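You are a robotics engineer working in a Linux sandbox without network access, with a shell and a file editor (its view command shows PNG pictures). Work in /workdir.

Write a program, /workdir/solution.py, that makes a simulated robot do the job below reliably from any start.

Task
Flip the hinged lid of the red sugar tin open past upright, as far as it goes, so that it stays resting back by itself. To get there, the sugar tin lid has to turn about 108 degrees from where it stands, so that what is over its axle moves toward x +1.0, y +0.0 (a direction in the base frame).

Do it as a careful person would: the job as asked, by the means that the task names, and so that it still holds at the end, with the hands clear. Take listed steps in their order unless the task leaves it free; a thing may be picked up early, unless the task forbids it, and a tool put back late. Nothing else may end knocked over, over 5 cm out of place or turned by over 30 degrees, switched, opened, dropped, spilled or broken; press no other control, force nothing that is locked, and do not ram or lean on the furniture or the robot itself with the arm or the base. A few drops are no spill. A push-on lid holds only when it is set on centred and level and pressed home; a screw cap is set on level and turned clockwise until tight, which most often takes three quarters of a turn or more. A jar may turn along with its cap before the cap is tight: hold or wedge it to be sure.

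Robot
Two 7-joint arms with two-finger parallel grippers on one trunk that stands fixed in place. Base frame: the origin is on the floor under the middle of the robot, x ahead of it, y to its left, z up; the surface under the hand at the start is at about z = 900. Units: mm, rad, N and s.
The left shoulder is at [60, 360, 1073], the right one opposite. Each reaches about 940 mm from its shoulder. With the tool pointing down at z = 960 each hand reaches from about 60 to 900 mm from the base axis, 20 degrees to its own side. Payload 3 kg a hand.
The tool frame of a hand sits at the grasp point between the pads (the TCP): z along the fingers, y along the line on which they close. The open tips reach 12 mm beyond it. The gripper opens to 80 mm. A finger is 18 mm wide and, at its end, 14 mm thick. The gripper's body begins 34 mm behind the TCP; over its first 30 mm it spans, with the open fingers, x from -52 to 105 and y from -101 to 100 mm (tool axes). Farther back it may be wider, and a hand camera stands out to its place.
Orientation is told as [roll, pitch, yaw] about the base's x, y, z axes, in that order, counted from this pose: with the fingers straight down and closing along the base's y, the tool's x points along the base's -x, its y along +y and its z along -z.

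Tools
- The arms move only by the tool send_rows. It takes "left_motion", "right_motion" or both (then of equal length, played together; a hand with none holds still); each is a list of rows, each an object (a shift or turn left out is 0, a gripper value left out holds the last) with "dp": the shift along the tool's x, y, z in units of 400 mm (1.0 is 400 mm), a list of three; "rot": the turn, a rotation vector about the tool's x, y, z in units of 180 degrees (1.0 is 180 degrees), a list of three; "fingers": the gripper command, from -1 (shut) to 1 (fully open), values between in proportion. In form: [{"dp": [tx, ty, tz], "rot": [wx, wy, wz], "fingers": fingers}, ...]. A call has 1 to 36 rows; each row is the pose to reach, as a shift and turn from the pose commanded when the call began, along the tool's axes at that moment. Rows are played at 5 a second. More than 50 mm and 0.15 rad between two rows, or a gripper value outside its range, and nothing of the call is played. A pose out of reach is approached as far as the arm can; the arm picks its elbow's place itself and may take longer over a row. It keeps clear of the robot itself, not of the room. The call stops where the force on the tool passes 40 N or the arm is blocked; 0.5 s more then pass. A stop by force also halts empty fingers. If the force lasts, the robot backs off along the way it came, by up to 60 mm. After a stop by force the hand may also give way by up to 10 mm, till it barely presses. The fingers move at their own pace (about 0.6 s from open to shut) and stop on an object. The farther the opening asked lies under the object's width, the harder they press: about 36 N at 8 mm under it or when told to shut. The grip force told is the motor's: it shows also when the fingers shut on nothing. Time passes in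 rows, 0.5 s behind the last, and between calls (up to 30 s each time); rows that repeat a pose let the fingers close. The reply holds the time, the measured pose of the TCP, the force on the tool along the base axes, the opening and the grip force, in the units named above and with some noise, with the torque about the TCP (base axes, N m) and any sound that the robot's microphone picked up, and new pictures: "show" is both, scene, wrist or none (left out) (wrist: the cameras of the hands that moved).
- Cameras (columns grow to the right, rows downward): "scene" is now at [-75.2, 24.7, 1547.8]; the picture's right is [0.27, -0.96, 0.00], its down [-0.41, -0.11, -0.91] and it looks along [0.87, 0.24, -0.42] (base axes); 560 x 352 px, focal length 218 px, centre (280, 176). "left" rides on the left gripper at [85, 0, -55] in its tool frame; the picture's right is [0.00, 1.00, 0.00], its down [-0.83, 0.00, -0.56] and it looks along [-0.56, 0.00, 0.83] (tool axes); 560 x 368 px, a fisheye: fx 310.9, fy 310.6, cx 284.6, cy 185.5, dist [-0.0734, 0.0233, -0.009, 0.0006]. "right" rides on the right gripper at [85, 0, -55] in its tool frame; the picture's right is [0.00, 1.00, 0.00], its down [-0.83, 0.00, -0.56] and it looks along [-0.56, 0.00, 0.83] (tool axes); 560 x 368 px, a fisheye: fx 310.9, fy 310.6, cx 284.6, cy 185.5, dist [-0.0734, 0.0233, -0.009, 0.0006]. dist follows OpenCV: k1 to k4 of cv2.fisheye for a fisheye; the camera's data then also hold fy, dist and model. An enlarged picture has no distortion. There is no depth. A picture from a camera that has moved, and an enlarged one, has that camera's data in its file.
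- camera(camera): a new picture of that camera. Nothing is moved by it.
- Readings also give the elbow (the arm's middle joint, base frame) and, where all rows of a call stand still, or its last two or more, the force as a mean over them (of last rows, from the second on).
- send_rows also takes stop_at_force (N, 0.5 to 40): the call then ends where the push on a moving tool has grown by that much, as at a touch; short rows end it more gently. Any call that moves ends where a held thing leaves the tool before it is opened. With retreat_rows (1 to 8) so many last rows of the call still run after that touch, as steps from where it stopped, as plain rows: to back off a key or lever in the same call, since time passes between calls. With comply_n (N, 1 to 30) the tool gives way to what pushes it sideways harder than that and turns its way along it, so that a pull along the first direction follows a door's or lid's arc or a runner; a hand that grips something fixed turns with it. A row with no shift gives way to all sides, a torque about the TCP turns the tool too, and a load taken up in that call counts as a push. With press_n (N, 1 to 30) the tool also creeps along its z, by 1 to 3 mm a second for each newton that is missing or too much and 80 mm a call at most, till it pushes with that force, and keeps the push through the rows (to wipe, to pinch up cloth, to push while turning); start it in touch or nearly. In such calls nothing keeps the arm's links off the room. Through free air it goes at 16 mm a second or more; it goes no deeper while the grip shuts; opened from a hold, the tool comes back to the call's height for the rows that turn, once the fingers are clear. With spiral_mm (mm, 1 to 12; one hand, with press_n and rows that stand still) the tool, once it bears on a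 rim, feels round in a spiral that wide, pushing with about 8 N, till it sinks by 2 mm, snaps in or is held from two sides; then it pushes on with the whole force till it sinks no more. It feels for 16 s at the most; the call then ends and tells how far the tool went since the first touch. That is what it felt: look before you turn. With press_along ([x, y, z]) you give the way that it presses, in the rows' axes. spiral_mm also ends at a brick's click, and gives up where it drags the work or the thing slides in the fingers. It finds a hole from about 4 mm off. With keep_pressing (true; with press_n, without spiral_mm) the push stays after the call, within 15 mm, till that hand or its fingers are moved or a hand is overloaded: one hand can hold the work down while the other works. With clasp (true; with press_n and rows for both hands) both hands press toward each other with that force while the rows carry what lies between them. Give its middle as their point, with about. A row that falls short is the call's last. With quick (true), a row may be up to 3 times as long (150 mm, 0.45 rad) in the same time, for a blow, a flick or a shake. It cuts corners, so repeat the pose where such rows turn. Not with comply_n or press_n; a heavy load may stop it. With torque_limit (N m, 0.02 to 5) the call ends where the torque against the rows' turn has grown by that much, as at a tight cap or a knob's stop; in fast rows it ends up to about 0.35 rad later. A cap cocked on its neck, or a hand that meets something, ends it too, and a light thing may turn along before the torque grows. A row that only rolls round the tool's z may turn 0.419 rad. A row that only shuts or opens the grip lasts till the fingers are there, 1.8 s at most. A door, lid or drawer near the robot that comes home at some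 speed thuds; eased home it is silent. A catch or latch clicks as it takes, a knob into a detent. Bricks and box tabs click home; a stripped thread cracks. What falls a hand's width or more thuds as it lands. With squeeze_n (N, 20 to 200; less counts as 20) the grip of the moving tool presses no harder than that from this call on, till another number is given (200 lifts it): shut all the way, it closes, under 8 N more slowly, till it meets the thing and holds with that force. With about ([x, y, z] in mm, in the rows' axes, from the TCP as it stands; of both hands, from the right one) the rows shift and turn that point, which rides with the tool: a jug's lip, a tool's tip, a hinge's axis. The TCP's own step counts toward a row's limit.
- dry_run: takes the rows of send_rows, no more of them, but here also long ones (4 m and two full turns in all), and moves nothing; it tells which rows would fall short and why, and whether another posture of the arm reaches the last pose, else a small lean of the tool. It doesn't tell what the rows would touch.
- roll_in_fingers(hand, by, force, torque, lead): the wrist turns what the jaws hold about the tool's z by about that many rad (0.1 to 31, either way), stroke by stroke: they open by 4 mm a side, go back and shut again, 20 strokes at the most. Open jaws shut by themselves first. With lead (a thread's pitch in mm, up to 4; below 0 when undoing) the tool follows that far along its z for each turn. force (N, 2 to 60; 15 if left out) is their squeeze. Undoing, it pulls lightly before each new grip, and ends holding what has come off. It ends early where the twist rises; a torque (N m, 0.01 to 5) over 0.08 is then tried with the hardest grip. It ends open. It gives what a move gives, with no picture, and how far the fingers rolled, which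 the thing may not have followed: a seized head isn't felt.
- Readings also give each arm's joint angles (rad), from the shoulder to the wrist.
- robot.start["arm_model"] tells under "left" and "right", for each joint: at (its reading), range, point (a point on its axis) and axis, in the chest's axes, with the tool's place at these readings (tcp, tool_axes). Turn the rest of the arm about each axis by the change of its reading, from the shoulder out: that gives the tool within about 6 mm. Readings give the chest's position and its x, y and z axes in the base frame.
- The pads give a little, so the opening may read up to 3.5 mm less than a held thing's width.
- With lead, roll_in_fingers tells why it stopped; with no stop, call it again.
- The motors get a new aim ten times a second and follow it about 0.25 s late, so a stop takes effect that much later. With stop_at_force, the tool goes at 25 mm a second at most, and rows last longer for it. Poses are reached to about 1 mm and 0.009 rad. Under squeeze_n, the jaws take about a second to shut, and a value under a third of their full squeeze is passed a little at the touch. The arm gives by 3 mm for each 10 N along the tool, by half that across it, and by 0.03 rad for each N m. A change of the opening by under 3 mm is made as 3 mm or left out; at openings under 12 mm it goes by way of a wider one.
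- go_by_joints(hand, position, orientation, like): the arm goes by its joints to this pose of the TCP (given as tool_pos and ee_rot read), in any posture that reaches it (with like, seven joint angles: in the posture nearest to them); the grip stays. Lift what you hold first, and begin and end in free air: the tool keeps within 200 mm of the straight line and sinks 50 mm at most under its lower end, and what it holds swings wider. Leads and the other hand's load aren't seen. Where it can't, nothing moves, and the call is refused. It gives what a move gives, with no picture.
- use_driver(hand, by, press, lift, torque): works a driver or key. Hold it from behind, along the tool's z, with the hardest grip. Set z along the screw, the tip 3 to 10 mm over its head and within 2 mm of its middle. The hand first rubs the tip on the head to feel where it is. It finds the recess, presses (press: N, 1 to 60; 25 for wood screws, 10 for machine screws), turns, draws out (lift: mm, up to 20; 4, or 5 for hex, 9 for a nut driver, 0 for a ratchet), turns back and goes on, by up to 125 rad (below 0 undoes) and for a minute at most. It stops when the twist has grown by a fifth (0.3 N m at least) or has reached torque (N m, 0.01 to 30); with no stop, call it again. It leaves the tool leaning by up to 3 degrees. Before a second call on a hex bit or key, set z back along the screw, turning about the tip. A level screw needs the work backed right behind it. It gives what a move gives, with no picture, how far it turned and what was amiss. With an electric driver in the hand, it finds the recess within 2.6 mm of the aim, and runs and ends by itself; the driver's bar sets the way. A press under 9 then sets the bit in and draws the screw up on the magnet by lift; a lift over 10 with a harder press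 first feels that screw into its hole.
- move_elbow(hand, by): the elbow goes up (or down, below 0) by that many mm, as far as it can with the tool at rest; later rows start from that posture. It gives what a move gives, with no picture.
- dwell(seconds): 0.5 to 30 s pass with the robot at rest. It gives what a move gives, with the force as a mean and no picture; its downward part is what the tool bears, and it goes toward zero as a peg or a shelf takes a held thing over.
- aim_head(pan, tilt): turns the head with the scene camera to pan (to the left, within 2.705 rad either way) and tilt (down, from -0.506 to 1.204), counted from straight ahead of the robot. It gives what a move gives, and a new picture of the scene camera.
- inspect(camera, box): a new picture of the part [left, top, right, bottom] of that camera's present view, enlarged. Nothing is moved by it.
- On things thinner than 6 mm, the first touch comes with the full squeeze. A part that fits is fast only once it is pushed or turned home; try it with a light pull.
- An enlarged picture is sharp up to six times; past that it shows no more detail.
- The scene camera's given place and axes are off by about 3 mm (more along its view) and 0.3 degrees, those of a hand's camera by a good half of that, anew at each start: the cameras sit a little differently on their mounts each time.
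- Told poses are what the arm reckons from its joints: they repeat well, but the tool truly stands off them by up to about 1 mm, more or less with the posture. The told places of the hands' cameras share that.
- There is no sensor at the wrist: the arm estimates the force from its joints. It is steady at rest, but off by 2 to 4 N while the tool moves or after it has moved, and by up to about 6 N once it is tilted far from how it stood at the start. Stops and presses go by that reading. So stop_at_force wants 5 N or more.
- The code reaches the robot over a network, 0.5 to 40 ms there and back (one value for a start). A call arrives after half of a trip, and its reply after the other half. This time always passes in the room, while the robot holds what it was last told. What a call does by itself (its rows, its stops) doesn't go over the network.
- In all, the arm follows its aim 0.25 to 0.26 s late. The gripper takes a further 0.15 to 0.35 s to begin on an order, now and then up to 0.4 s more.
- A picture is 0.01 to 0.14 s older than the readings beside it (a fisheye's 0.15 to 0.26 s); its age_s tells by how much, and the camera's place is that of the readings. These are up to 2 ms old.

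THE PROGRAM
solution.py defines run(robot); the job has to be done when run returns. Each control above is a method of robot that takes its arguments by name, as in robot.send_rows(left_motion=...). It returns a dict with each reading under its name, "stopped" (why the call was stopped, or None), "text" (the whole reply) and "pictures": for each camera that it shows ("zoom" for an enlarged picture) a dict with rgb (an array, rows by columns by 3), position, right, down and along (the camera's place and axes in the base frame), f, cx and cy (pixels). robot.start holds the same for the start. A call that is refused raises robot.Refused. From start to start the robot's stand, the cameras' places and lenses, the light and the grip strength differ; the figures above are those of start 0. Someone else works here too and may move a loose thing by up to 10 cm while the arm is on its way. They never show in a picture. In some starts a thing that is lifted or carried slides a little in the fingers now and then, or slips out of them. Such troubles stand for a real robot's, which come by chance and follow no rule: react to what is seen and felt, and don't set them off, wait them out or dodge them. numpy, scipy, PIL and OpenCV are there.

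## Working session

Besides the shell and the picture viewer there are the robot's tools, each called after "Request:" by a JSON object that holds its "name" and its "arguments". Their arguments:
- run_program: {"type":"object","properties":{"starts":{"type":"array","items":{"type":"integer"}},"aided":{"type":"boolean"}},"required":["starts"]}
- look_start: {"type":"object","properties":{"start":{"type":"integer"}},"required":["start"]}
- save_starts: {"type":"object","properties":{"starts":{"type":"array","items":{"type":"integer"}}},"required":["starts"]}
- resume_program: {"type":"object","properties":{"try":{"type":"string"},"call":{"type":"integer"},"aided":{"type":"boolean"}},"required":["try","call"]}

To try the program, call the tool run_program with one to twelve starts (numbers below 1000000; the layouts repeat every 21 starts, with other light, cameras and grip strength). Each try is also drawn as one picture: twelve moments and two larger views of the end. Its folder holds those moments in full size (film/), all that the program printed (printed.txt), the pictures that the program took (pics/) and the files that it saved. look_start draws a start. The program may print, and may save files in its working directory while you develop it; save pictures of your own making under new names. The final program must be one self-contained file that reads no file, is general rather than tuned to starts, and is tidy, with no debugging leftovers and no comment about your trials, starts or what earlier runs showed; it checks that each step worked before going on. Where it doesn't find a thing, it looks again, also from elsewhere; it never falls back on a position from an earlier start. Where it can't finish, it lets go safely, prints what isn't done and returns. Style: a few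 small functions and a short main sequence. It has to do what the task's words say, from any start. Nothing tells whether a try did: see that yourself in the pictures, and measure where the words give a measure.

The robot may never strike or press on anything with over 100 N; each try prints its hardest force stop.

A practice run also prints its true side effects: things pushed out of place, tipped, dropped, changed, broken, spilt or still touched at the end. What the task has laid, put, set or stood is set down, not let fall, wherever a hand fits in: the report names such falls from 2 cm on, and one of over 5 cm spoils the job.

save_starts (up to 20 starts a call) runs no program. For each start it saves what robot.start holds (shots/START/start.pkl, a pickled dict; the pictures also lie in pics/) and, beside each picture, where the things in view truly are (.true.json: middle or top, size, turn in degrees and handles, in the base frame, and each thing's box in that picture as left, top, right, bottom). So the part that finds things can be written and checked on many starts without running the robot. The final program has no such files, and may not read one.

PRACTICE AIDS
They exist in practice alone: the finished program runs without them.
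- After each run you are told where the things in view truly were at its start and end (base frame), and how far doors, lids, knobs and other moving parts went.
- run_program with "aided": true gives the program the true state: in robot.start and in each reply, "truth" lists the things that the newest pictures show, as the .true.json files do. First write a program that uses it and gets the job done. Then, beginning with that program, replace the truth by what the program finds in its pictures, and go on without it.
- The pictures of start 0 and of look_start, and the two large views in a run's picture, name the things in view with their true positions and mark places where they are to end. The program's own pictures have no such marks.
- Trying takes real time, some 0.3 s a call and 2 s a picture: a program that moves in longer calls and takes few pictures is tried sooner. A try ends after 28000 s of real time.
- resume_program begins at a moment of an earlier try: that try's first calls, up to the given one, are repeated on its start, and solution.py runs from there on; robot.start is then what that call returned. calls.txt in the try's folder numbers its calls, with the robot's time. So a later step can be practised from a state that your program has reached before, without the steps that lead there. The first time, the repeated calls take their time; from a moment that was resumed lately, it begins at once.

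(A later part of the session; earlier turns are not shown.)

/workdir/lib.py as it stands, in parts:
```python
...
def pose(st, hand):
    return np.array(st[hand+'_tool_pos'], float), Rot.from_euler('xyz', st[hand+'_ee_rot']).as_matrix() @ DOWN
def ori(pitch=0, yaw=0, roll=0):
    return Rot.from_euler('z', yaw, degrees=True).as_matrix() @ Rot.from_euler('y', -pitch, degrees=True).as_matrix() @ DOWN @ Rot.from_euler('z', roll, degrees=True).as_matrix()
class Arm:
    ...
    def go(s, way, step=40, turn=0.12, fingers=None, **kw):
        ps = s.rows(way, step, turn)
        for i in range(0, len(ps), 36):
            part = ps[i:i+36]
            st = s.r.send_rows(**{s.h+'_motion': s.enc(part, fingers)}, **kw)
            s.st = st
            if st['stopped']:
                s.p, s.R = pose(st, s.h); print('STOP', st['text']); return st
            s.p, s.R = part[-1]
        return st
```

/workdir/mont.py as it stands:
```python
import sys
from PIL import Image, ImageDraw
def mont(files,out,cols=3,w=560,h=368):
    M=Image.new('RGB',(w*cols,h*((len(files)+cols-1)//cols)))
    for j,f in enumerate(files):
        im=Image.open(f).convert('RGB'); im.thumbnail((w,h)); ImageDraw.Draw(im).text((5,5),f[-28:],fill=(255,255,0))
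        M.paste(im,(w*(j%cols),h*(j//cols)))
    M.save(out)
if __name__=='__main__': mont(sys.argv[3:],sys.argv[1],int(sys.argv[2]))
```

View /workdir/pics/a.png

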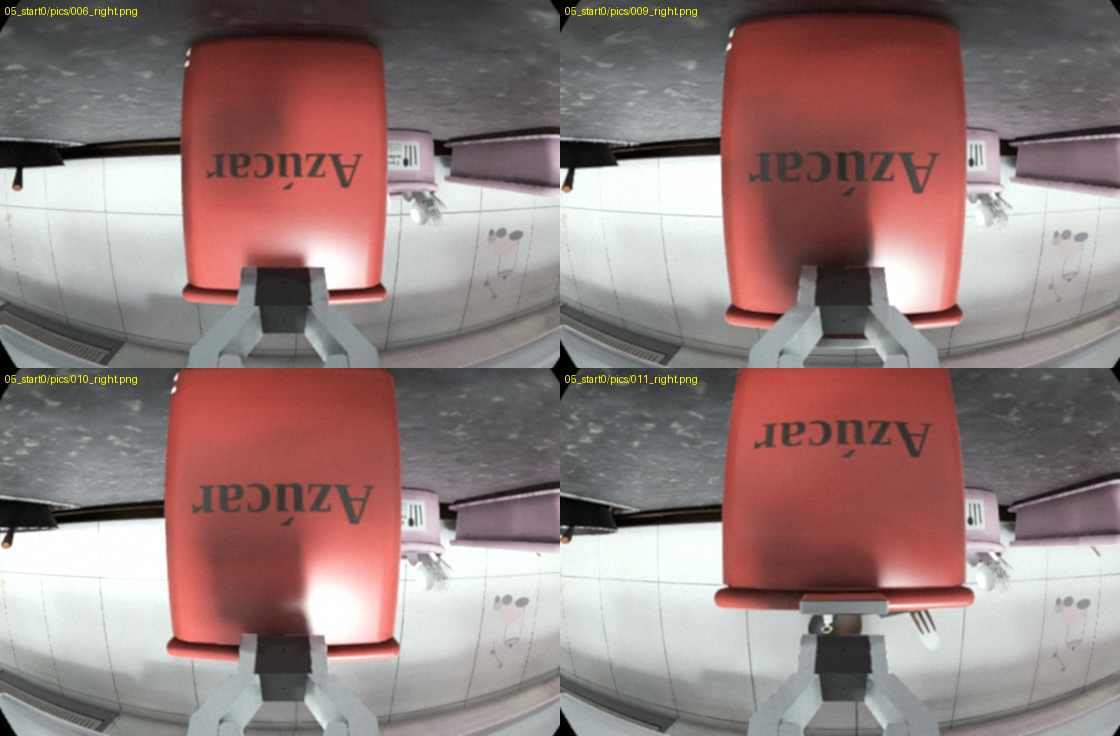

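View /workdir/runs/005_start0/film.png

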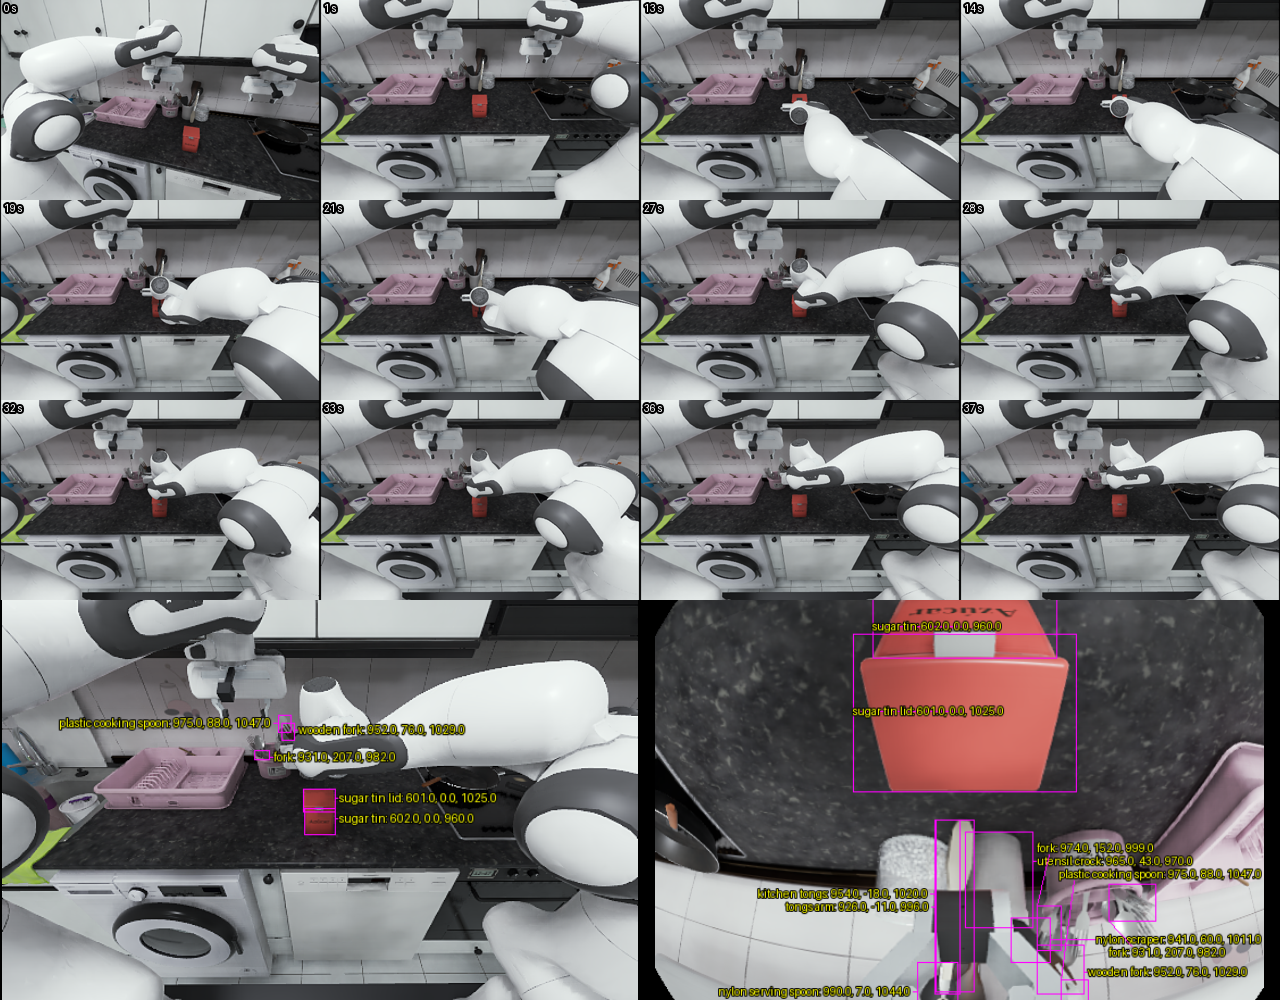

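```bash
cd /workdir; cat >> lib.py <<'E'
def tr(st):
    return {t['name']:t for t in st.get('truth',[])}
def rep(tag, st):
    T=tr(st); l=T.get('sugar tin lid',{}); b=T.get('sugar tin',{})
    print(tag, 'lid',l.get('now'), l.get('pivot'), 'tin', b.get('centre'), b.get('yaw'), b.get('tilt'), 'FR', st.get('right_wrist_force'), st.get('right_ft_torque'), 'w',st.get('right_width'), st.get('right_finger_force'),'FL', st.get('left_wrist_force'), st.get('stopped'), [x for x in st['text'].split('\n') if 'sound' in x or 'hear' in x or 'micro' in x])
E
cat > ex3.py <<'E'
def run(robot):
    st = robot.start
    A = Arm(robot, 'right', st)
    piv = np.array(tr(st)['sugar tin lid']['pivot'])
    def at(th, r, h, a):
        t=np.radians(th); R=ori(a)
        c = piv + r*np.array([-np.cos(t),0,np.sin(t)]) + h*np.array([np.sin(t),0,np.cos(t)])
        return c, R
    st=A.go([at(0,160,60,35)], fingers=0.3)
    st=A.go([at(0,145,25,35),at(0,118,6,35)],step=15, show='wrist'); rep('at',st)
    st=A.go([at(0,118,6,35)]*5,fingers=-1, show='wrist'); rep('grip',st)
    th0=0
    for th in (2,4,7,10,15,25,35):
        st=A.go([at(t,118,6,35-t) for t in np.linspace(th0,th,4)[1:]], step=5, show='wrist'); th0=th
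        rep(th,st)
    st=A.go([at(35,118,6,0)]*5,fingers=0.3, show='both'); rep('open',st)
    robot.dwell(seconds=1); rep('end',robot.camera(camera='right'))
E
cat lib.py ex3.py > solution.py
```

```text
(no output)
```

Request:
{"name": "run_program", "arguments": {"starts": [0], "aided": true}}

```text
start 0: the program ran to its end; ended at 19 s after 13 calls; force stops 0; side effects: none; picture: runs/006_start0/film.png
truly, at the start (base frame, mm): sugar tin lid middle [599.0, 0.0, 1025.0], turned to -0.0 degrees (shut 0.0, open 110.0); sugar tin middle [600.0, 0.0, 960.0], turned -90.0 degrees
truly, at the end (base frame, mm): sugar tin lid middle [555.0, -9.0, 1025.0], turned to -0.0 degrees (shut 0.0, open 110.0); sugar tin middle [556.0, -9.0, 960.0], turned -94.0 degrees; tongs arm middle [926.0, -11.0, 996.0], turned to 0.2 degrees (shut 0.0, open 18.0); nylon scraper middle [941.0, 60.0, 1011.0], turned 73.0 degrees; kitchen tongs middle [954.0, -18.0, 1020.0], turned 167.0 degrees; wooden fork middle [952.0, 76.0, 1029.0], turned 88.0 degrees; plastic cooking spoon middle [975.0, 88.0, 1047.0], turned 101.0 degrees; utensil crock middle [965.0, 43.0, 970.0], turned -90.0 degrees; dishwasher delay button middle [438.0, -274.0, 783.0], slid to -0.0 (shut 0.0, open 2.0); fork middle [931.0, 207.0, 982.0], turned 117.0 degrees; fork middle [974.0, 152.0, 999.0], turned -83.0 degrees; nylon serving spoon middle [990.0, 7.0, 1044.0], turned -53.0 degrees
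truly, parts that move: sugar tin lid turns from 0 (shut) to 110 (open) degrees: -0 at the start, -0 to 0.1 on the way, -0 at the end; dishwasher delay button slides from 0 (shut) to 2 (open) mm: -0 at the start, -0 to -0 on the way, -0 at the end; dishwasher half load button slides from 0 (shut) to 2 (open) mm: -0 at the start, -0 to -0 on the way, -0 at the end; tongs arm turns from 0 (shut) to 18 (open) degrees: 0.2 at the start, 0.2 to 0.2 on the way, 0.2 at the end
at lid -0.0 [651.0, 0.0, 1022.0] tin [600.0, 0.0, 960.0] -90.0 0 FR [-0.2, -3.1, 1.3] [0.26, -0.15, 0.16] w 52.0 0.1 FL [0.4, -0.4, 1.2] None []
grip lid -0.0 [651.0, 0.0, 1022.0] tin [600.0, 0.0, 960.0] -90.0 0 FR [-0.6, -2.7, 0.8] [0.16, -0.29, 0.06] w 27.4 35.5 FL [0.5, -0.4, 1.0] None []
2 lid 0.1 [651.0, 0.0, 1022.0] tin [599.0, 0.0, 961.0] -90.0 1 FR [0.0, -0.8, -0.8] [0.05, 0.11, -0.02] w 27.4 35.6 FL [0.6, -0.3, 1.1] None []
4 lid 0.1 [651.0, 0.0, 1022.0] tin [596.0, 0.0, 963.0] -90.0 4 FR [1.0, -1.3, -0.9] [0.06, 0.09, 0.08] w 27.4 36.2 FL [0.3, -0.5, 0.1] None []
7 lid 0.1 [651.0, 0.0, 1022.0] tin [593.0, 0.0, 967.0] -90.0 7 FR [1.1, -1.3, -1.9] [0.11, 0.17, 0.16] w 27.4 36.0 FL [0.4, -0.6, 0.1] None []
10 lid 0.1 [651.0, 0.0, 1023.0] tin [590.0, 0.0, 970.0] -90.0 10 FR [-0.6, -3.2, -2.8] [0.42, -0.08, 0.12] w 27.4 35.7 FL [-0.5, -1.1, -0.8] None []
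15 lid 0.1 [651.0, 0.0, 1023.0] tin [586.0, 0.0, 976.0] -90.0 15 FR [-0.4, -1.1, -1.9] [0.16, 0.02, 0.13] w 27.4 35.6 FL [-0.5, 0.4, -0.7] None []
25 lid 0.1 [651.0, -1.0, 1023.0] tin [579.0, 0.0, 988.0] -90.0 25 FR [0.6, -2.5, -3.7] [0.16, 0.04, 0.07] w 27.4 36.4 FL [-0.6, -2.0, -0.8] None []
35 lid 0.1 [652.0, 0.0, 1023.0] tin [575.0, 0.0, 1001.0] -90.0 35 FR [-1.5, -0.3, -1.9] [-0.08, -0.37, 0.02] w 27.4 35.9 FL [0.9, -0.4, 0.7] None []
open lid -0.0 [607.0, -13.0, 1022.0] tin [556.0, -9.0, 960.0] -94.0 0 FR [-2.1, 0.1, -0.1] [-0.14, -0.27, 0.15] w 52.4 0.0 FL [0.8, -0.8, 0.6] None []
end lid -0.0 [607.0, -13.0, 1022.0] tin [556.0, -9.0, 960.0] -94.0 0 FR None None w None None FL None None []
```

```bash
cd /workdir; cat > ex4.py <<'E'
def run(robot):
    st = robot.start
    A = Arm(robot, 'right', st); L = Arm(robot, 'left', st)
    piv = np.array(tr(st)['sugar tin lid']['pivot'])
    def at(th, r, h, a):
        t=np.radians(th); R=ori(a)
        c = piv + r*np.array([-np.cos(t),0,np.sin(t)]) + h*np.array([np.sin(t),0,np.cos(t)])
        return c - R@np.array([-9,0,12.]), R
    robot.aim_head(pan=0.0, tilt=0.65)
    RL=ori(0,-179)
    st=L.go([(piv+[-60,170,200],ori(0,-90)),(piv+[30,0,110],RL)],fingers=-1); print(st['text']); robot.dwell(seconds=0.5); robot.camera(camera='left')
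    st=L.go([(piv+[2,0,26],RL)],step=20,show='both'); rep('over',st)
    st=robot.send_rows(left_motion=[{}]*10, press_n=20, keep_pressing=True, show='wrist'); print(st['text']); rep('press',st)
    st=A.go([at(0,190,60,40)], fingers=-1)
    st=A.go([at(0,130,-14,60)], show='both'); rep('pre',st)
    st=A.go([at(0,105,-14,60)], step=8, show='wrist'); rep('under',st)
    for h in (-8,-6,-4,-2,0,2,4,7,10,15,20):
        st=A.go([at(0,105,h,60)]*3, show='wrist'); rep(h,st)
    print(st['text'])
    robot.camera(camera='left'); robot.camera(camera='scene')
E
cat lib.py ex4.py > solution.py
```

```text
(no output)
```

Request:
{"name": "run_program", "arguments": {"starts": [0], "aided": true}}

```text
start 0: the program ran to its end; ended at 30 s after 22 calls; force stops 0; side effects: caddy lid is still touched; picture: runs/007_start0/film.png
truly, at the start (base frame, mm): sugar tin lid middle [599.0, 0.0, 1025.0], turned to -0.0 degrees (shut 0.0, open 110.0); sugar tin middle [600.0, 0.0, 960.0], turned -90.0 degrees
truly, at the end (base frame, mm): sugar tin lid middle [600.0, 0.0, 1025.0], turned to -0.0 degrees (shut 0.0, open 110.0); sugar tin middle [600.0, 0.0, 960.0], turned -90.0 degrees; tongs arm middle [926.0, -11.0, 996.0], turned to 0.2 degrees (shut 0.0, open 18.0); kitchen tongs middle [954.0, -18.0, 1020.0], turned 167.0 degrees; utensil crock middle [965.0, 43.0, 970.0], turned -90.0 degrees; plastic cooking spoon middle [975.0, 88.0, 1047.0], turned 101.0 degrees; nylon serving spoon middle [990.0, 7.0, 1044.0], turned -53.0 degrees; salt jar middle [988.0, -83.0, 959.0], turned -90.0 degrees; wooden spatula middle [1014.0, 20.0, 1067.0], turned -27.0 degrees; cutlery drainer middle [968.0, 210.0, 969.0], turned -90.0 degrees; tongs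 lock ring middle [1027.0, -35.0, 1156.0], slid to 0.0 (shut 0.0, open 6.0)
truly, parts that move: sugar tin lid turns from 0 (shut) to 110 (open) degrees: -0 at the start, -0 to -0 on the way, -0 at the end; tongs arm turns from 0 (shut) to 18 (open) degrees: 0.2 at the start, 0.2 to 0.2 on the way, 0.2 at the end; tongs lock ring slides from 0 (shut) to 6 (open) mm: 0 at the start, 0 to 0 on the way, 0 at the end
0 [652.0, 0.0, 1022.0] tin [600.0, 0.0, 960.0] -90.0 0 FR [0.3, -1.3, 0.9] [0.12, -0.12, -0.02] w 0.0 28.4 FL [-0.5, 1.9, 20.7] None []
-6 lid -0.0 [652.0, 0.0, 1022.0] tin [600.0, 0.0, 960.0] -90.0 0 FR [-0.6, -1.8, 1.5] [0.16, -0.02, -0.06] w 0.0 27.9 FL [-0.9, 1.9, 20.6] None []
-4 lid -0.0 [652.0, 0.0, 1022.0] tin [600.0, 0.0, 960.0] -90.0 0 FR [1.4, -1.9, 0.0] [0.22, -0.05, 0.01] w 0.0 28.3 FL [-0.5, 1.9, 20.5] None []
-2 lid -0.0 [652.0, 0.0, 1022.0] tin [600.0, 0.0, 960.0] -90.0 0 FR [0.1, -3.0, -0.5] [0.24, -0.23, 0.09] w 0.0 28.1 FL [-0.6, 1.8, 20.5] None []
0 lid -0.0 [652.0, 0.0, 1022.0] tin [600.0, 0.0, 960.0] -90.0 0 FR [0.1, -3.1, 1.0] [0.26, -0.1, 0.14] w 0.0 28.0 FL [-0.7, 1.8, 20.6] None []
2 lid -0.0 [652.0, 0.0, 1022.0] tin [600.0, 0.0, 960.0] -90.0 0 FR [0.0, -2.0, 0.9] [0.2, -0.08, 0.07] w 0.0 28.0 FL [-0.6, 1.8, 20.4] None []
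4 lid -0.0 [652.0, 0.0, 1022.0] tin [600.0, 0.0, 960.0] -90.0 0 FR [1.4, -2.7, 0.7] [0.19, 0.04, 0.04] w 0.0 28.2 FL [-0.6, 1.8, 20.4] None []
7 lid -0.0 [652.0, 0.0, 1022.0] tin [600.0, 0.0, 960.0] -90.0 0 FR [0.0, -1.5, 0.9] [0.11, -0.09, 0.02] w 0.0 27.8 FL [-0.6, 1.6, 20.5] None []
10 lid -0.0 [652.0, 0.0, 1022.0] tin [600.0, 0.0, 960.0] -90.0 0 FR [-0.4, -1.3, 1.4] [0.08, -0.04, 0.03] w 0.0 27.9 FL [-0.7, 1.5, 20.3] None []
15 lid -0.0 [652.0, 0.0, 1022.0] tin [600.0, 0.0, 960.0] -90.0 0 FR [0.8, -0.7, 0.7] [0.19, -0.19, -0.01] w 0.0 27.9 FL [-0.5, 1.7, 20.3] None []
20 lid -0.0 [652.0, 0.0, 1022.0] tin [600.0, 0.0, 960.0] -90.0 0 FR [0.0, -2.1, 1.5] [0.08, -0.07, 0.11] w 0.0 27.7 FL [-0.5, 1.6, 20.5] None []
time: 29.5
left_tool_pos: [653.9, -0.4, 1041.1]
left_ee_rot: [0.005, 0.005, -3.123]
left_wrist_force: [-0.5, 1.6, 20.5]
left_mean force: [-0.65, 1.6, 20.38]
left_still pressing with: 20
left_ft_torque: [0.2, 0.03, -0.15]
left_width: 0.0
left_finger_force: 27.7
left_joint angles: [0.342, 0.492, 0.257, 1.477, -0.129, 1.183, -2.506]
left_elbow: [259.8, 267.1, 1314.1]
right_tool_pos: [597.6, -170.3, 1119.1]
right_ee_rot: [-0.005, -0.672, 0.003]
right_wrist_force: [0.0, -2.1, 1.5]
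right_mean force: [0.12, -2.18, 1.63]
right_ft_torque: [0.08, -0.07, 0.11]
right_width: 0.0
right_finger_force: 27.7
right_joint angles: [-0.009, -0.201, 0.339, 2.386, -0.459, 0.339, 0.73]
right_elbow: [74.1, -333.1, 1398.0]
right joints allow a turn about the tool's z of: [2.443, -4.538]
chest position: [-0.4, 0.2, 1073.2]
chest axes: [[1.0, 0.0, 0.0005], [0.0, 1.0, -0.0001], [-0.0005, 0.0001, 1.0]]
head pan, tilt: [0.002, 0.648]
```

```bash
cd /workdir; grep -v '^left_\|^right_\|^chest\|^head' runs/007_start0/printed.txt | cut -c1-330 | head -20; cat runs/007_start0/calls.txt | head -12
```

```text
time: 7.3
left joints allow a turn about the tool's z of: [1.222, -4.887]
over lid -0.0 [651.0, 0.0, 1022.0] tin [600.0, 0.0, 960.0] -90.0 0 FR [0.4, -0.6, 1.1] [0.04, -0.09, 0.02] w 80.1 0.0 FL [1.0, 1.1, 1.5] None []
time: 12.4
left joints allow a turn about the tool's z of: [1.222, -4.887]
press lid -0.0 [652.0, 0.0, 1022.0] tin [600.0, 0.0, 960.0] -90.0 0 FR [-0.2, -0.1, 0.3] [0.02, -0.1, 0.0] w 80.1 0.0 FL [-1.5, 2.1, 19.4] None []
pre lid -0.0 [651.0, 0.0, 1022.0] tin [600.0, 0.0, 960.0] -90.0 0 FR [0.7, -1.8, 1.8] [0.21, -0.04, 0.09] w 0.0 27.9 FL [-0.8, 1.3, 18.8] None []
under lid -0.0 [652.0, 0.0, 1022.0] tin [600.0, 0.0, 960.0] -90.0 0 FR [0.7, -1.5, 0.7] [0.13, 0.09, 0.12] w 0.0 28.2 FL [-0.5, 1.7, 19.9] None []
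-8 lid -0.0 [652.0, 0.0, 1022.0] tin [600.0, 0.0, 960.0] -90.0 0 FR [0.3, -1.3, 0.9] [0.12, -0.12, -0.02] w 0.0 28.4 FL [-0.5, 1.9, 20.7] None []
-6 lid -0.0 [652.0, 0.0, 1022.0] tin [600.0, 0.0, 960.0] -90.0 0 FR [-0.6, -1.8, 1.5] [0.16, -0.02, -0.06] w 0.0 27.9 FL [-0.9, 1.9, 20.6] None []
-4 lid -0.0 [652.0, 0.0, 1022.0] tin [600.0, 0.0, 960.0] -90.0 0 FR [1.4, -1.9, 0.0] [0.22, -0.05, 0.01] w 0.0 28.3 FL [-0.5, 1.9, 20.5] None []
-2 lid -0.0 [652.0, 0.0, 1022.0] tin [600.0, 0.0, 960.0] -90.0 0 FR [0.1, -3.0, -0.5] [0.24, -0.23, 0.09] w 0.0 28.1 FL [-0.6, 1.8, 20.5] None []
0 lid -0.0 [652.0, 0.0, 1022.0] tin [600.0, 0.0, 960.0] -90.0 0 FR [0.1, -3.1, 1.0] [0.26, -0.1, 0.14] w 0.0 28.0 FL [-0.7, 1.8, 20.6] None []
2 lid -0.0 [652.0, 0.0, 1022.0] tin [600.0, 0.0, 960.0] -90.0 0 FR [0.0, -2.0, 0.9] [0.2, -0.08, 0.07] w 0.0 28.0 FL [-0.6, 1.8, 20.4] None []
4 lid -0.0 [652.0, 0.0, 1022.0] tin [600.0, 0.0, 960.0] -90.0 0 FR [1.4, -2.7, 0.7] [0.19, 0.04, 0.04] w 0.0 28.2 FL [-0.6, 1.8, 20.4] None []
7 lid -0.0 [652.0, 0.0, 1022.0] tin [600.0, 0.0, 960.0] -90.0 0 FR [0.0, -1.5, 0.9] [0.11, -0.09, 0.02] w 0.0 27.8 FL [-0.6, 1.6, 20.5] None []
10 lid -0.0 [652.0, 0.0, 1022.0] tin [600.0, 0.0, 960.0] -90.0 0 FR [-0.4, -1.3, 1.4] [0.08, -0.04, 0.03] w 0.0 27.9 FL [-0.7, 1.5, 20.3] None []
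15 lid -0.0 [652.0, 0.0, 1022.0] tin [600.0, 0.0, 960.0] -90.0 0 FR [0.8, -0.7, 0.7] [0.19, -0.19, -0.01] w 0.0 27.9 FL [-0.5, 1.7, 20.3] None []
20 lid -0.0 [652.0, 0.0, 1022.0] tin [600.0, 0.0, 960.0] -90.0 0 FR [0.0, -2.1, 1.5] [0.08, -0.07, 0.11] w 0.0 27.7 FL [-0.5, 1.6, 20.5] None []
time: 29.5
1 1.2 s aim_head
2 7.3 s send_rows
3 8.3 s dwell
4 8.3 s camera
5 9.9 s send_rows
6 12.4 s send_rows
7 14.3 s send_rows
8 15.5 s send_rows
9 16.9 s send_rows
10 18.1 s send_rows
11 19.2 s send_rows
12 20.4 s send_rows
```

View /workdir/runs/007_start0/film.png

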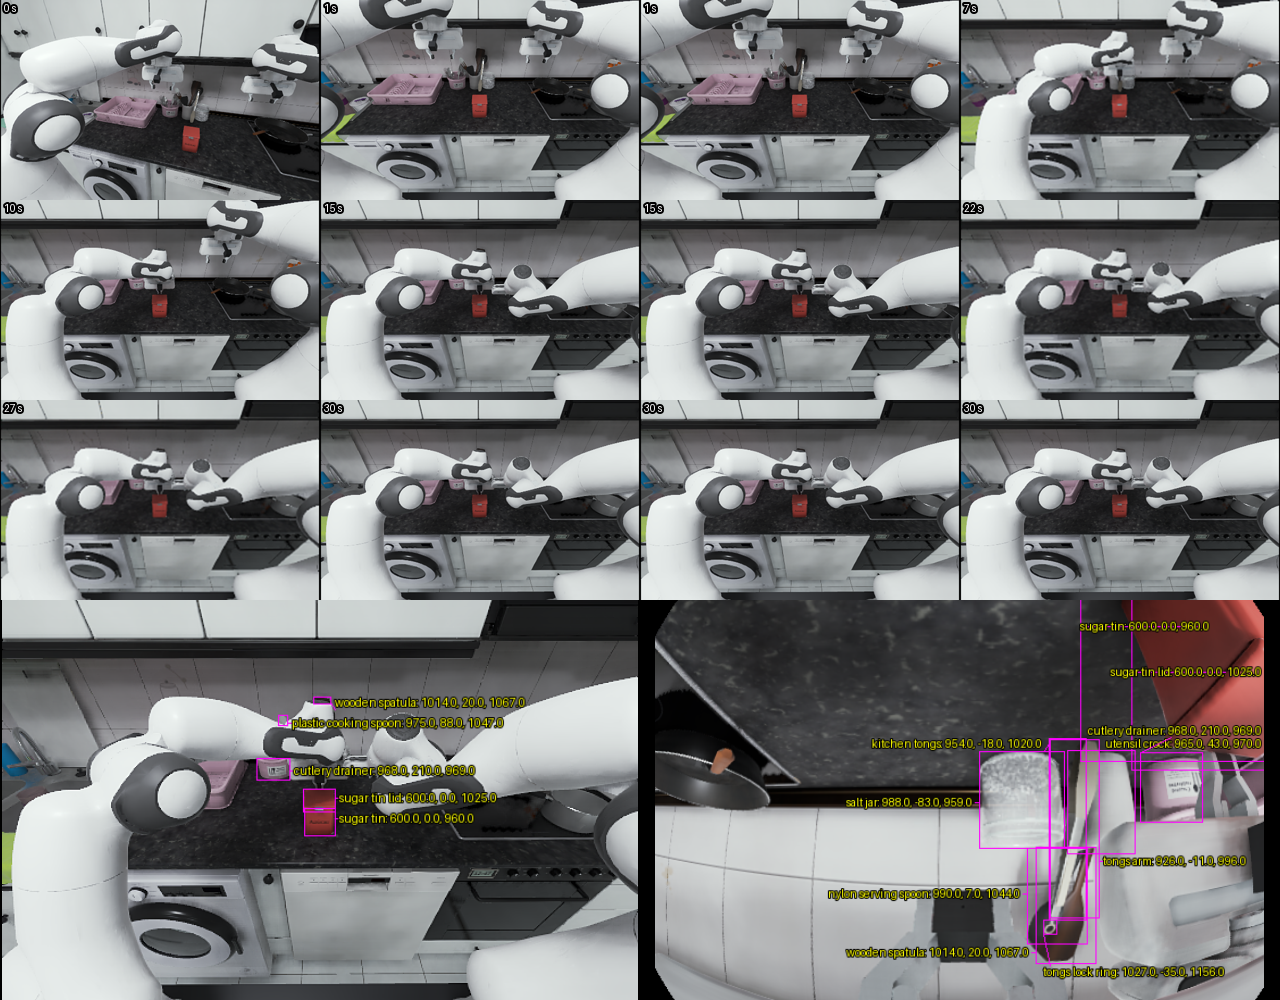

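```bash
cd /workdir; python3 - <<'E'
s=open('lib.py').read()
s=s.replace("""            s.p, s.R = part[-1]
""","""            s.p, s.R = pose(st, s.h)
            if np.linalg.norm(s.p-part[-1][0])>4: print('SHORT', s.h, s.p, part[-1][0], [x for x in st['text'].split('\\n') if not x.startswith(('left_','right_','chest','head'))])
""")
open('lib.py','w').write(s)
E
cat > ex4.py <<'E'
def run(robot):
    st = robot.start
    A = Arm(robot, 'right', st); L = Arm(robot, 'left', st)
    piv = np.array(tr(st)['sugar tin lid']['pivot'])
    def at(th, r, h, a):
        t=np.radians(th); R=ori(a)
        c = piv + r*np.array([-np.cos(t),0,np.sin(t)]) + h*np.array([np.sin(t),0,np.cos(t)])
        return c - R@np.array([-9,0,12.]), R
    robot.aim_head(pan=0.0, tilt=0.65)
    RL=ori(0,-179)
    st=A.go([at(0,190,60,40)], fingers=-1)
    st=A.go([at(0,150,-14,60)], show='both'); rep('pre',st); print(st['right_joint angles'], st['right_elbow'])
    st=L.go([(piv+[-60,170,200],ori(0,-90)),(piv+[30,0,110],RL)],fingers=-1); robot.dwell(seconds=0.5); robot.camera(camera='left')
    st=L.go([(piv+[2,0,26],RL)],step=20,show='both'); rep('over',st)
    st=robot.send_rows(left_motion=[{}]*10, press_n=20, keep_pressing=True, show='wrist'); rep('press',st)
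    st=A.go([at(0,105,-14,60)], step=8, show='wrist'); rep('under',st)
    for h in (-6,-4,-2,0,2,4,7,10,15,20):
        st=A.go([at(0,105,h,60)]*3, show='wrist'); rep(h,st)
    robot.camera(camera='left'); robot.camera(camera='scene')
E
cat lib.py ex4.py > solution.py
```

```text
(no output)
```

Request:
{"name": "run_program", "arguments": {"starts": [0], "aided": true}}

```text
start 0: the program ran to its end; ended at 30 s after 21 calls; force stops 0; side effects: caddy lid is still touched; picture: runs/008_start0/film.png
truly, at the start (base frame, mm): sugar tin lid middle [599.0, 0.0, 1025.0], turned to -0.0 degrees (shut 0.0, open 110.0); sugar tin middle [600.0, 0.0, 960.0], turned -90.0 degrees
truly, at the end (base frame, mm): sugar tin lid middle [601.0, 0.0, 1036.0], turned to 12.1 degrees (shut 0.0, open 110.0); sugar tin middle [600.0, 0.0, 960.0], turned -90.0 degrees; plastic cooking spoon middle [975.0, 88.0, 1047.0], turned 101.0 degrees; fork middle [931.0, 207.0, 982.0], turned 117.0 degrees; salt jar middle [988.0, -83.0, 959.0], turned -90.0 degrees; wooden spatula middle [1014.0, 20.0, 1067.0], turned -27.0 degrees; fork middle [946.0, 229.0, 973.0], turned 96.0 degrees; cutlery drainer middle [968.0, 210.0, 969.0], turned -90.0 degrees; fork middle [960.0, 240.0, 984.0], turned 90.0 degrees; spoon middle [957.0, 245.0, 995.0], turned 44.0 degrees; fork middle [973.0, 264.0, 996.0], turned 90.0 degrees; teaspoon middle [1000.0, 248.0, 971.0], turned 32.0 degrees
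truly, parts that move: sugar tin lid turns from 0 (shut) to 110 (open) degrees: -0 at the start, -0 to 12.1 on the way, 12.1 at the end; tongs arm turns from 0 (shut) to 18 (open) degrees: 0.2 at the start, 0.2 to 0.2 on the way, 0.2 at the end; tongs lock ring slides from 0 (shut) to 6 (open) mm: 0 at the start, 0 to 0 on the way, 0 at the end
pre lid -0.0 [651.0, 0.0, 1022.0] tin [600.0, 0.0, 960.0] -90.0 0 FR [0.6, -3.0, 2.1] [0.2, 0.04, 0.25] w 0.0 25.3 FL [-0.2, -0.3, -0.5] None []
[-0.84, -0.82, 1.489, 2.452, -1.093, -0.028, 2.063] [-30.0, -137.0, 1294.2]
over lid -0.0 [651.0, 0.0, 1022.0] tin [600.0, 0.0, 960.0] -90.0 0 FR [0.8, -2.6, 0.9] [0.32, -0.1, 0.29] w 0.0 25.2 FL [-1.0, -0.9, 0.0] None []
press lid -0.0 [652.0, 0.0, 1022.0] tin [600.0, 0.0, 960.0] -90.0 0 FR [0.9, -2.3, 0.5] [0.3, -0.14, 0.25] w 0.0 25.0 FL [-1.0, 2.2, 19.8] None []
under lid -0.0 [652.0, 0.0, 1022.0] tin [600.0, 0.0, 960.0] -90.0 0 FR [-0.9, -2.2, 1.6] [0.17, 0.03, 0.14] w 0.0 25.1 FL [-1.3, 2.2, 19.2] None []
-6 lid -0.0 [652.0, 0.0, 1022.0] tin [600.0, 0.0, 960.0] -90.0 0 FR [0.9, -1.9, 1.5] [0.14, 0.06, 0.14] w 0.0 25.5 FL [-1.5, 1.8, 19.3] None []
-4 lid -0.0 [652.0, 0.0, 1022.0] tin [600.0, 0.0, 960.0] -90.0 0 FR [-0.7, -3.1, 1.1] [0.2, -0.24, 0.11] w 0.0 25.0 FL [-1.1, 2.6, 18.8] None []
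-2 lid 0.1 [653.0, 0.0, 1022.0] tin [601.0, 0.0, 961.0] -90.0 1 FR [-1.2, -2.2, -1.9] [0.09, -0.06, 0.15] w 0.0 25.4 FL [2.0, 2.4, 19.9] None []
0 lid 2.4 [652.0, 0.0, 1022.0] tin [601.0, 0.0, 960.0] -90.0 0 FR [0.5, -3.3, 2.2] [0.23, 0.16, 0.29] w 0.0 24.6 FL [-0.4, 2.8, 19.8] None []
2 lid 2.8 [652.0, 0.0, 1022.0] tin [601.0, 0.0, 960.0] -90.0 0 FR [0.8, -2.2, 0.8] [0.1, 0.16, 0.16] w 0.0 25.4 FL [-0.8, 2.4, 19.8] None []
4 lid 3.8 [652.0, 0.0, 1022.0] tin [601.0, 0.0, 960.0] -90.0 1 FR [-0.8, -1.7, -0.3] [0.16, 0.07, 0.12] w 0.0 25.5 FL [0.0, 2.1, 19.9] None []
7 lid 5.6 [652.0, 0.0, 1022.0] tin [601.0, 0.0, 960.0] -90.0 0 FR [-1.2, -2.3, -1.5] [0.19, -0.29, 0.17] w 0.0 24.9 FL [0.2, 2.2, 21.3] None []
10 lid 7.5 [651.0, 0.0, 1022.0] tin [600.0, 0.0, 960.0] -90.0 0 FR [-0.3, -4.0, 1.5] [0.32, -0.03, 0.3] w 0.0 25.0 FL [0.7, 0.0, 19.9] None []
15 lid 9.8 [651.0, 0.0, 1022.0] tin [600.0, 0.0, 960.0] -90.0 0 FR [1.1, -3.7, 0.2] [0.22, -0.04, 0.26] w 0.0 25.4 FL [1.9, 0.0, 20.2] None []
20 lid 12.1 [651.0, 0.0, 1022.0] tin [600.0, 0.0, 960.0] -90.0 0 FR [1.0, -2.8, -1.4] [0.23, -0.04, 0.14] w 0.0 24.8 FL [2.6, -0.4, 20.6] None []
```

```bash
cd /workdir; tail -4 runs/008_start0/calls.txt; cat > ex5.py <<'E'
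def run(robot):
    st = robot.start
    A = Arm(robot, 'right', st); L = Arm(robot, 'left', st)
    piv = np.array([651,0,1022.])
    def at(th, r, h, a):
        t=np.radians(th); R=ori(a)
        c = piv + r*np.array([-np.cos(t),0,np.sin(t)]) + h*np.array([np.sin(t),0,np.cos(t)])
        return c - R@np.array([-9,0,12.]), R
    RL=ori(0,-179)
    st=L.go([(piv+[10,0,60],RL)],step=10,show='both'); rep('up',st)
    st=L.go([(piv+[20,120,90],RL),(piv+[0,200,90],ori(0,-100))],show='both'); rep('away',st)
    th0=12
    for th in (30,45,30,60,75,85,90,95,100,105):
        st=A.go([at(t,105-t*0.1,-2,60-t*0.25) for t in np.linspace(th0,th,5)], step=5, show='both'); th0=th
        rep(th,st); print(st['right_joint angles'], st['right_elbow'])
    print(st['text'])
    st=A.go([at(60,130,-2,20)], show='both'); rep('away',st)
    robot.dwell(seconds=1); rep('end',robot.camera(camera='right')); robot.camera(camera='left')
E
cat lib.py ex5.py > solution.py
```

```text
18 28.9 s send_rows
19 30.0 s send_rows
20 30.1 s camera
21 30.1 s camera
```

Request:
{"name": "resume_program", "arguments": {"try": "runs/008_start0", "call": 19, "aided": true}}

```text
start 0: the program ran to its end; ended at 58 s after 16 calls; force stops 0; side effects: none; picture: runs/009_start0/film.png
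truly, at the start (base frame, mm): sugar tin lid middle [599.0, 0.0, 1025.0], turned to -0.0 degrees (shut 0.0, open 110.0); sugar tin middle [600.0, 0.0, 960.0], turned -90.0 degrees
truly, at the end (base frame, mm): sugar tin lid middle [652.0, 0.0, 1073.0], turned to 75.3 degrees (shut 0.0, open 110.0); sugar tin middle [611.0, 2.0, 960.0], turned -92.0 degrees; fork middle [931.0, 207.0, 982.0], turned 117.0 degrees; fork middle [946.0, 229.0, 973.0], turned 96.0 degrees; wooden fork middle [952.0, 76.0, 1029.0], turned 88.0 degrees; fork middle [960.0, 193.0, 999.0], turned -18.0 degrees; fork middle [960.0, 240.0, 984.0], turned 90.0 degrees; spoon middle [957.0, 245.0, 995.0], turned 44.0 degrees; nylon scraper middle [941.0, 60.0, 1011.0], turned 73.0 degrees; plastic cooking spoon middle [975.0, 88.0, 1047.0], turned 101.0 degrees; fork middle [974.0, 152.0, 999.0], turned -83.0 degrees; fork middle [973.0, 264.0, 996.0], turned 90.0 degrees; cutlery drainer middle [968.0, 210.0, 969.0], turned -90.0 degrees; fork middle [981.0, 262.0, 997.0], turned 86.0 degrees; tongs arm middle [926.0, -11.0, 996.0], turned to 0.2 degrees (shut 0.0, open 18.0); spoon middle [995.0, 168.0, 997.0], turned -54.0 degrees
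truly, parts that move: sugar tin lid turns from 0 (shut) to 110 (open) degrees: -0 at the start, -0 to 75.3 on the way, 75.3 at the end; dishwasher delay button slides from 0 (shut) to 2 (open) mm: -0 at the start, -0 to -0 on the way, -0 at the end; dishwasher half load button slides from 0 (shut) to 2 (open) mm: -0 at the start, -0 to -0 on the way, -0 at the end; tongs arm turns from 0 (shut) to 18 (open) degrees: 0.2 at the start, 0.2 to 0.2 on the way, 0.2 at the end; tongs lock ring slides from 0 (shut) to 6 (open) mm: 0 at the start, 0 to 0 on the way, 0 at the end
 0.0 25.6 FL [-1.1, 0.6, -0.4] None []
[-1.059, -0.211, 1.648, 2.159, -0.665, 0.398, 1.206] [96.2, -257.0, 1381.1]
75 lid 62.9 [664.0, 0.0, 1022.0] tin [608.0, 0.0, 964.0] -90.0 4 FR [0.1, -1.5, 1.2] [0.14, -0.17, 0.11] w 0.0 24.7 FL [-1.2, 0.3, -0.1] None []
[-1.304, -0.218, 1.868, 2.072, -0.476, 0.445, 1.014] [112.0, -249.9, 1376.0]
85 lid 63.4 [673.0, 1.0, 1021.0] tin [614.0, 0.0, 966.0] -90.0 8 FR [-1.8, -1.7, 1.9] [0.1, -0.24, 0.19] w 0.0 25.4 FL [-1.5, 1.0, 0.4] None []
[-1.452, -0.255, 1.998, 2.002, -0.314, 0.49, 0.866] [120.9, -239.0, 1370.1]
90 lid 64.2 [678.0, 1.0, 1020.0] tin [618.0, 0.0, 967.0] -89.0 10 FR [-0.7, -1.9, 1.5] [0.12, -0.06, 0.14] w 0.0 25.1 FL [-1.9, 0.9, -0.4] None []
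[-1.52, -0.274, 2.054, 1.967, -0.237, 0.504, 0.792] [127.0, -234.1, 1367.0]
95 lid 62.8 [685.0, 1.0, 1019.0] tin [622.0, 0.0, 969.0] -89.0 12 FR [-0.5, -1.8, 2.6] [0.23, -0.19, 0.13] w 0.0 25.1 FL [-1.7, 1.2, 0.2] None []
[-1.566, -0.302, 2.087, 1.93, -0.187, 0.532, 0.752] [131.0, -227.1, 1363.1]
100 lid 59.5 [694.0, 0.0, 1017.0] tin [628.0, 1.0, 971.0] -91.0 15 FR [0.0, -0.8, 3.1] [0.06, -0.09, 0.02] w 0.0 25.2 FL [-1.1, 0.6, 0.6] None []
[-1.632, -0.323, 2.14, 1.89, -0.11, 0.559, 0.686] [138.1, -221.8, 1358.1]
105 lid 57.0 [700.0, -1.0, 1015.0] tin [632.0, 1.0, 973.0] -91.0 18 FR [-0.8, -2.3, 3.2] [0.26, -0.03, 0.29] w 0.0 24.5 FL [-1.0, 0.4, 0.7] None []
[-1.672, -0.346, 2.169, 1.859, -0.068, 0.579, 0.642] [143.1, -217.0, 1354.1]
time: 55.6
left_tool_pos: [649.8, 199.6, 1113.3]
left_ee_rot: [0.002, 0.005, -1.742]
left_wrist_force: [-1.0, 0.4, 0.7]
left_ft_torque: [0.08, -0.25, 0.11]
left_width: 0.0
left_finger_force: 27.5
left_joint angles: [0.188, 0.168, 0.086, 1.745, -0.019, 1.229, -1.463]
left_elbow: [190.2, 328.0, 1371.1]
right_tool_pos: [659.2, -0.5, 1119.0]
right_ee_rot: [-0.004, -0.594, 0.005]
right_wrist_force: [-0.8, -2.3, 3.2]
right_ft_torque: [0.26, -0.03, 0.29]
right_width: 0.0
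right_finger_force: 24.5
right_joint angles: [-1.672, -0.346, 2.169, 1.859, -0.068, 0.579, 0.642]
right_elbow: [143.1, -217.0, 1354.1]
right joints allow a turn about the tool's z of: [2.094, -4.538]
chest position: [0.1, -0.0, 1072.9]
chest axes: [[1.0, 0.0, 0.0], [0.0, 1.0, 0.0], [0.0, 0.0, 1.0]]
head pan, tilt: [0.002, 0.648]
away lid 75.3 [662.0, 0.0, 1022.0] tin [611.0, 2.0, 960.0] -92.0 0 FR [0.5, -1.0, 0.8] [0.16, 0.02, 0.07] w 0.0 25.4 FL [-1.3, -0.7, 0.2] None []
end lid 75.3 [662.0, 0.0, 1022.0] tin [611.0, 2.0, 960.0] -92.0 0 FR None None w None None FL None None []
```

```bash
cd /workdir; grep ' lid ' runs/009_start0/printed.txt | cut -c1-120|head -7; python3 mont.py pics/a.png 3 $(ls runs/009_start0/pics/*right.png | tail -12| awk 'NR%2==0')  $(ls runs/009_start0/pics/*left.png | tail -2) $(ls runs/009_start0/pics/*scene.png | tail -1)
```

```text
up lid 12.4 [651.0, 0.0, 1022.0] tin [600.0, 0.0, 960.0] -90.0 0 FR [0.7, -3.4, 1.3] [0.2, 0.06, 0.21] w 0.0 25.7 FL [-1
away lid 12.4 [651.0, 0.0, 1022.0] tin [600.0, 0.0, 960.0] -90.0 0 FR [0.0, -2.8, 1.8] [0.22, 0.08, 0.22] w 0.0 25.6 FL 
30 lid 30.3 [651.0, 0.0, 1022.0] tin [600.0, 0.0, 960.0] -90.0 0 FR [0.2, -2.0, 2.2] [0.22, 0.07, 0.1] w 0.0 25.1 FL [-1
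45 lid 42.1 [653.0, 0.0, 1022.0] tin [602.0, -1.0, 961.0] -89.0 1 FR [0.1, -2.4, 1.6] [0.29, -0.02, 0.3] w 0.0 25.0 FL [
30 lid 39.1 [652.0, 0.0, 1022.0] tin [601.0, -1.0, 960.0] -90.0 0 FR [0.2, -2.1, 1.2] [0.2, -0.01, 0.21] w 0.0 25.1 FL [
60 lid 54.6 [656.0, 0.0, 1022.0] tin [604.0, 0.0, 961.0] -90.0 1 FR [-0.1, -2.1, 2.5] [0.24, -0.01, 0.26] w 0.0 25.6 FL 
75 lid 62.9 [664.0, 0.0, 1022.0] tin [608.0, 0.0, 964.0] -90.0 4 FR [0.1, -1.5, 1.2] [0.14, -0.17, 0.11] w 0.0 24.7 FL [
```

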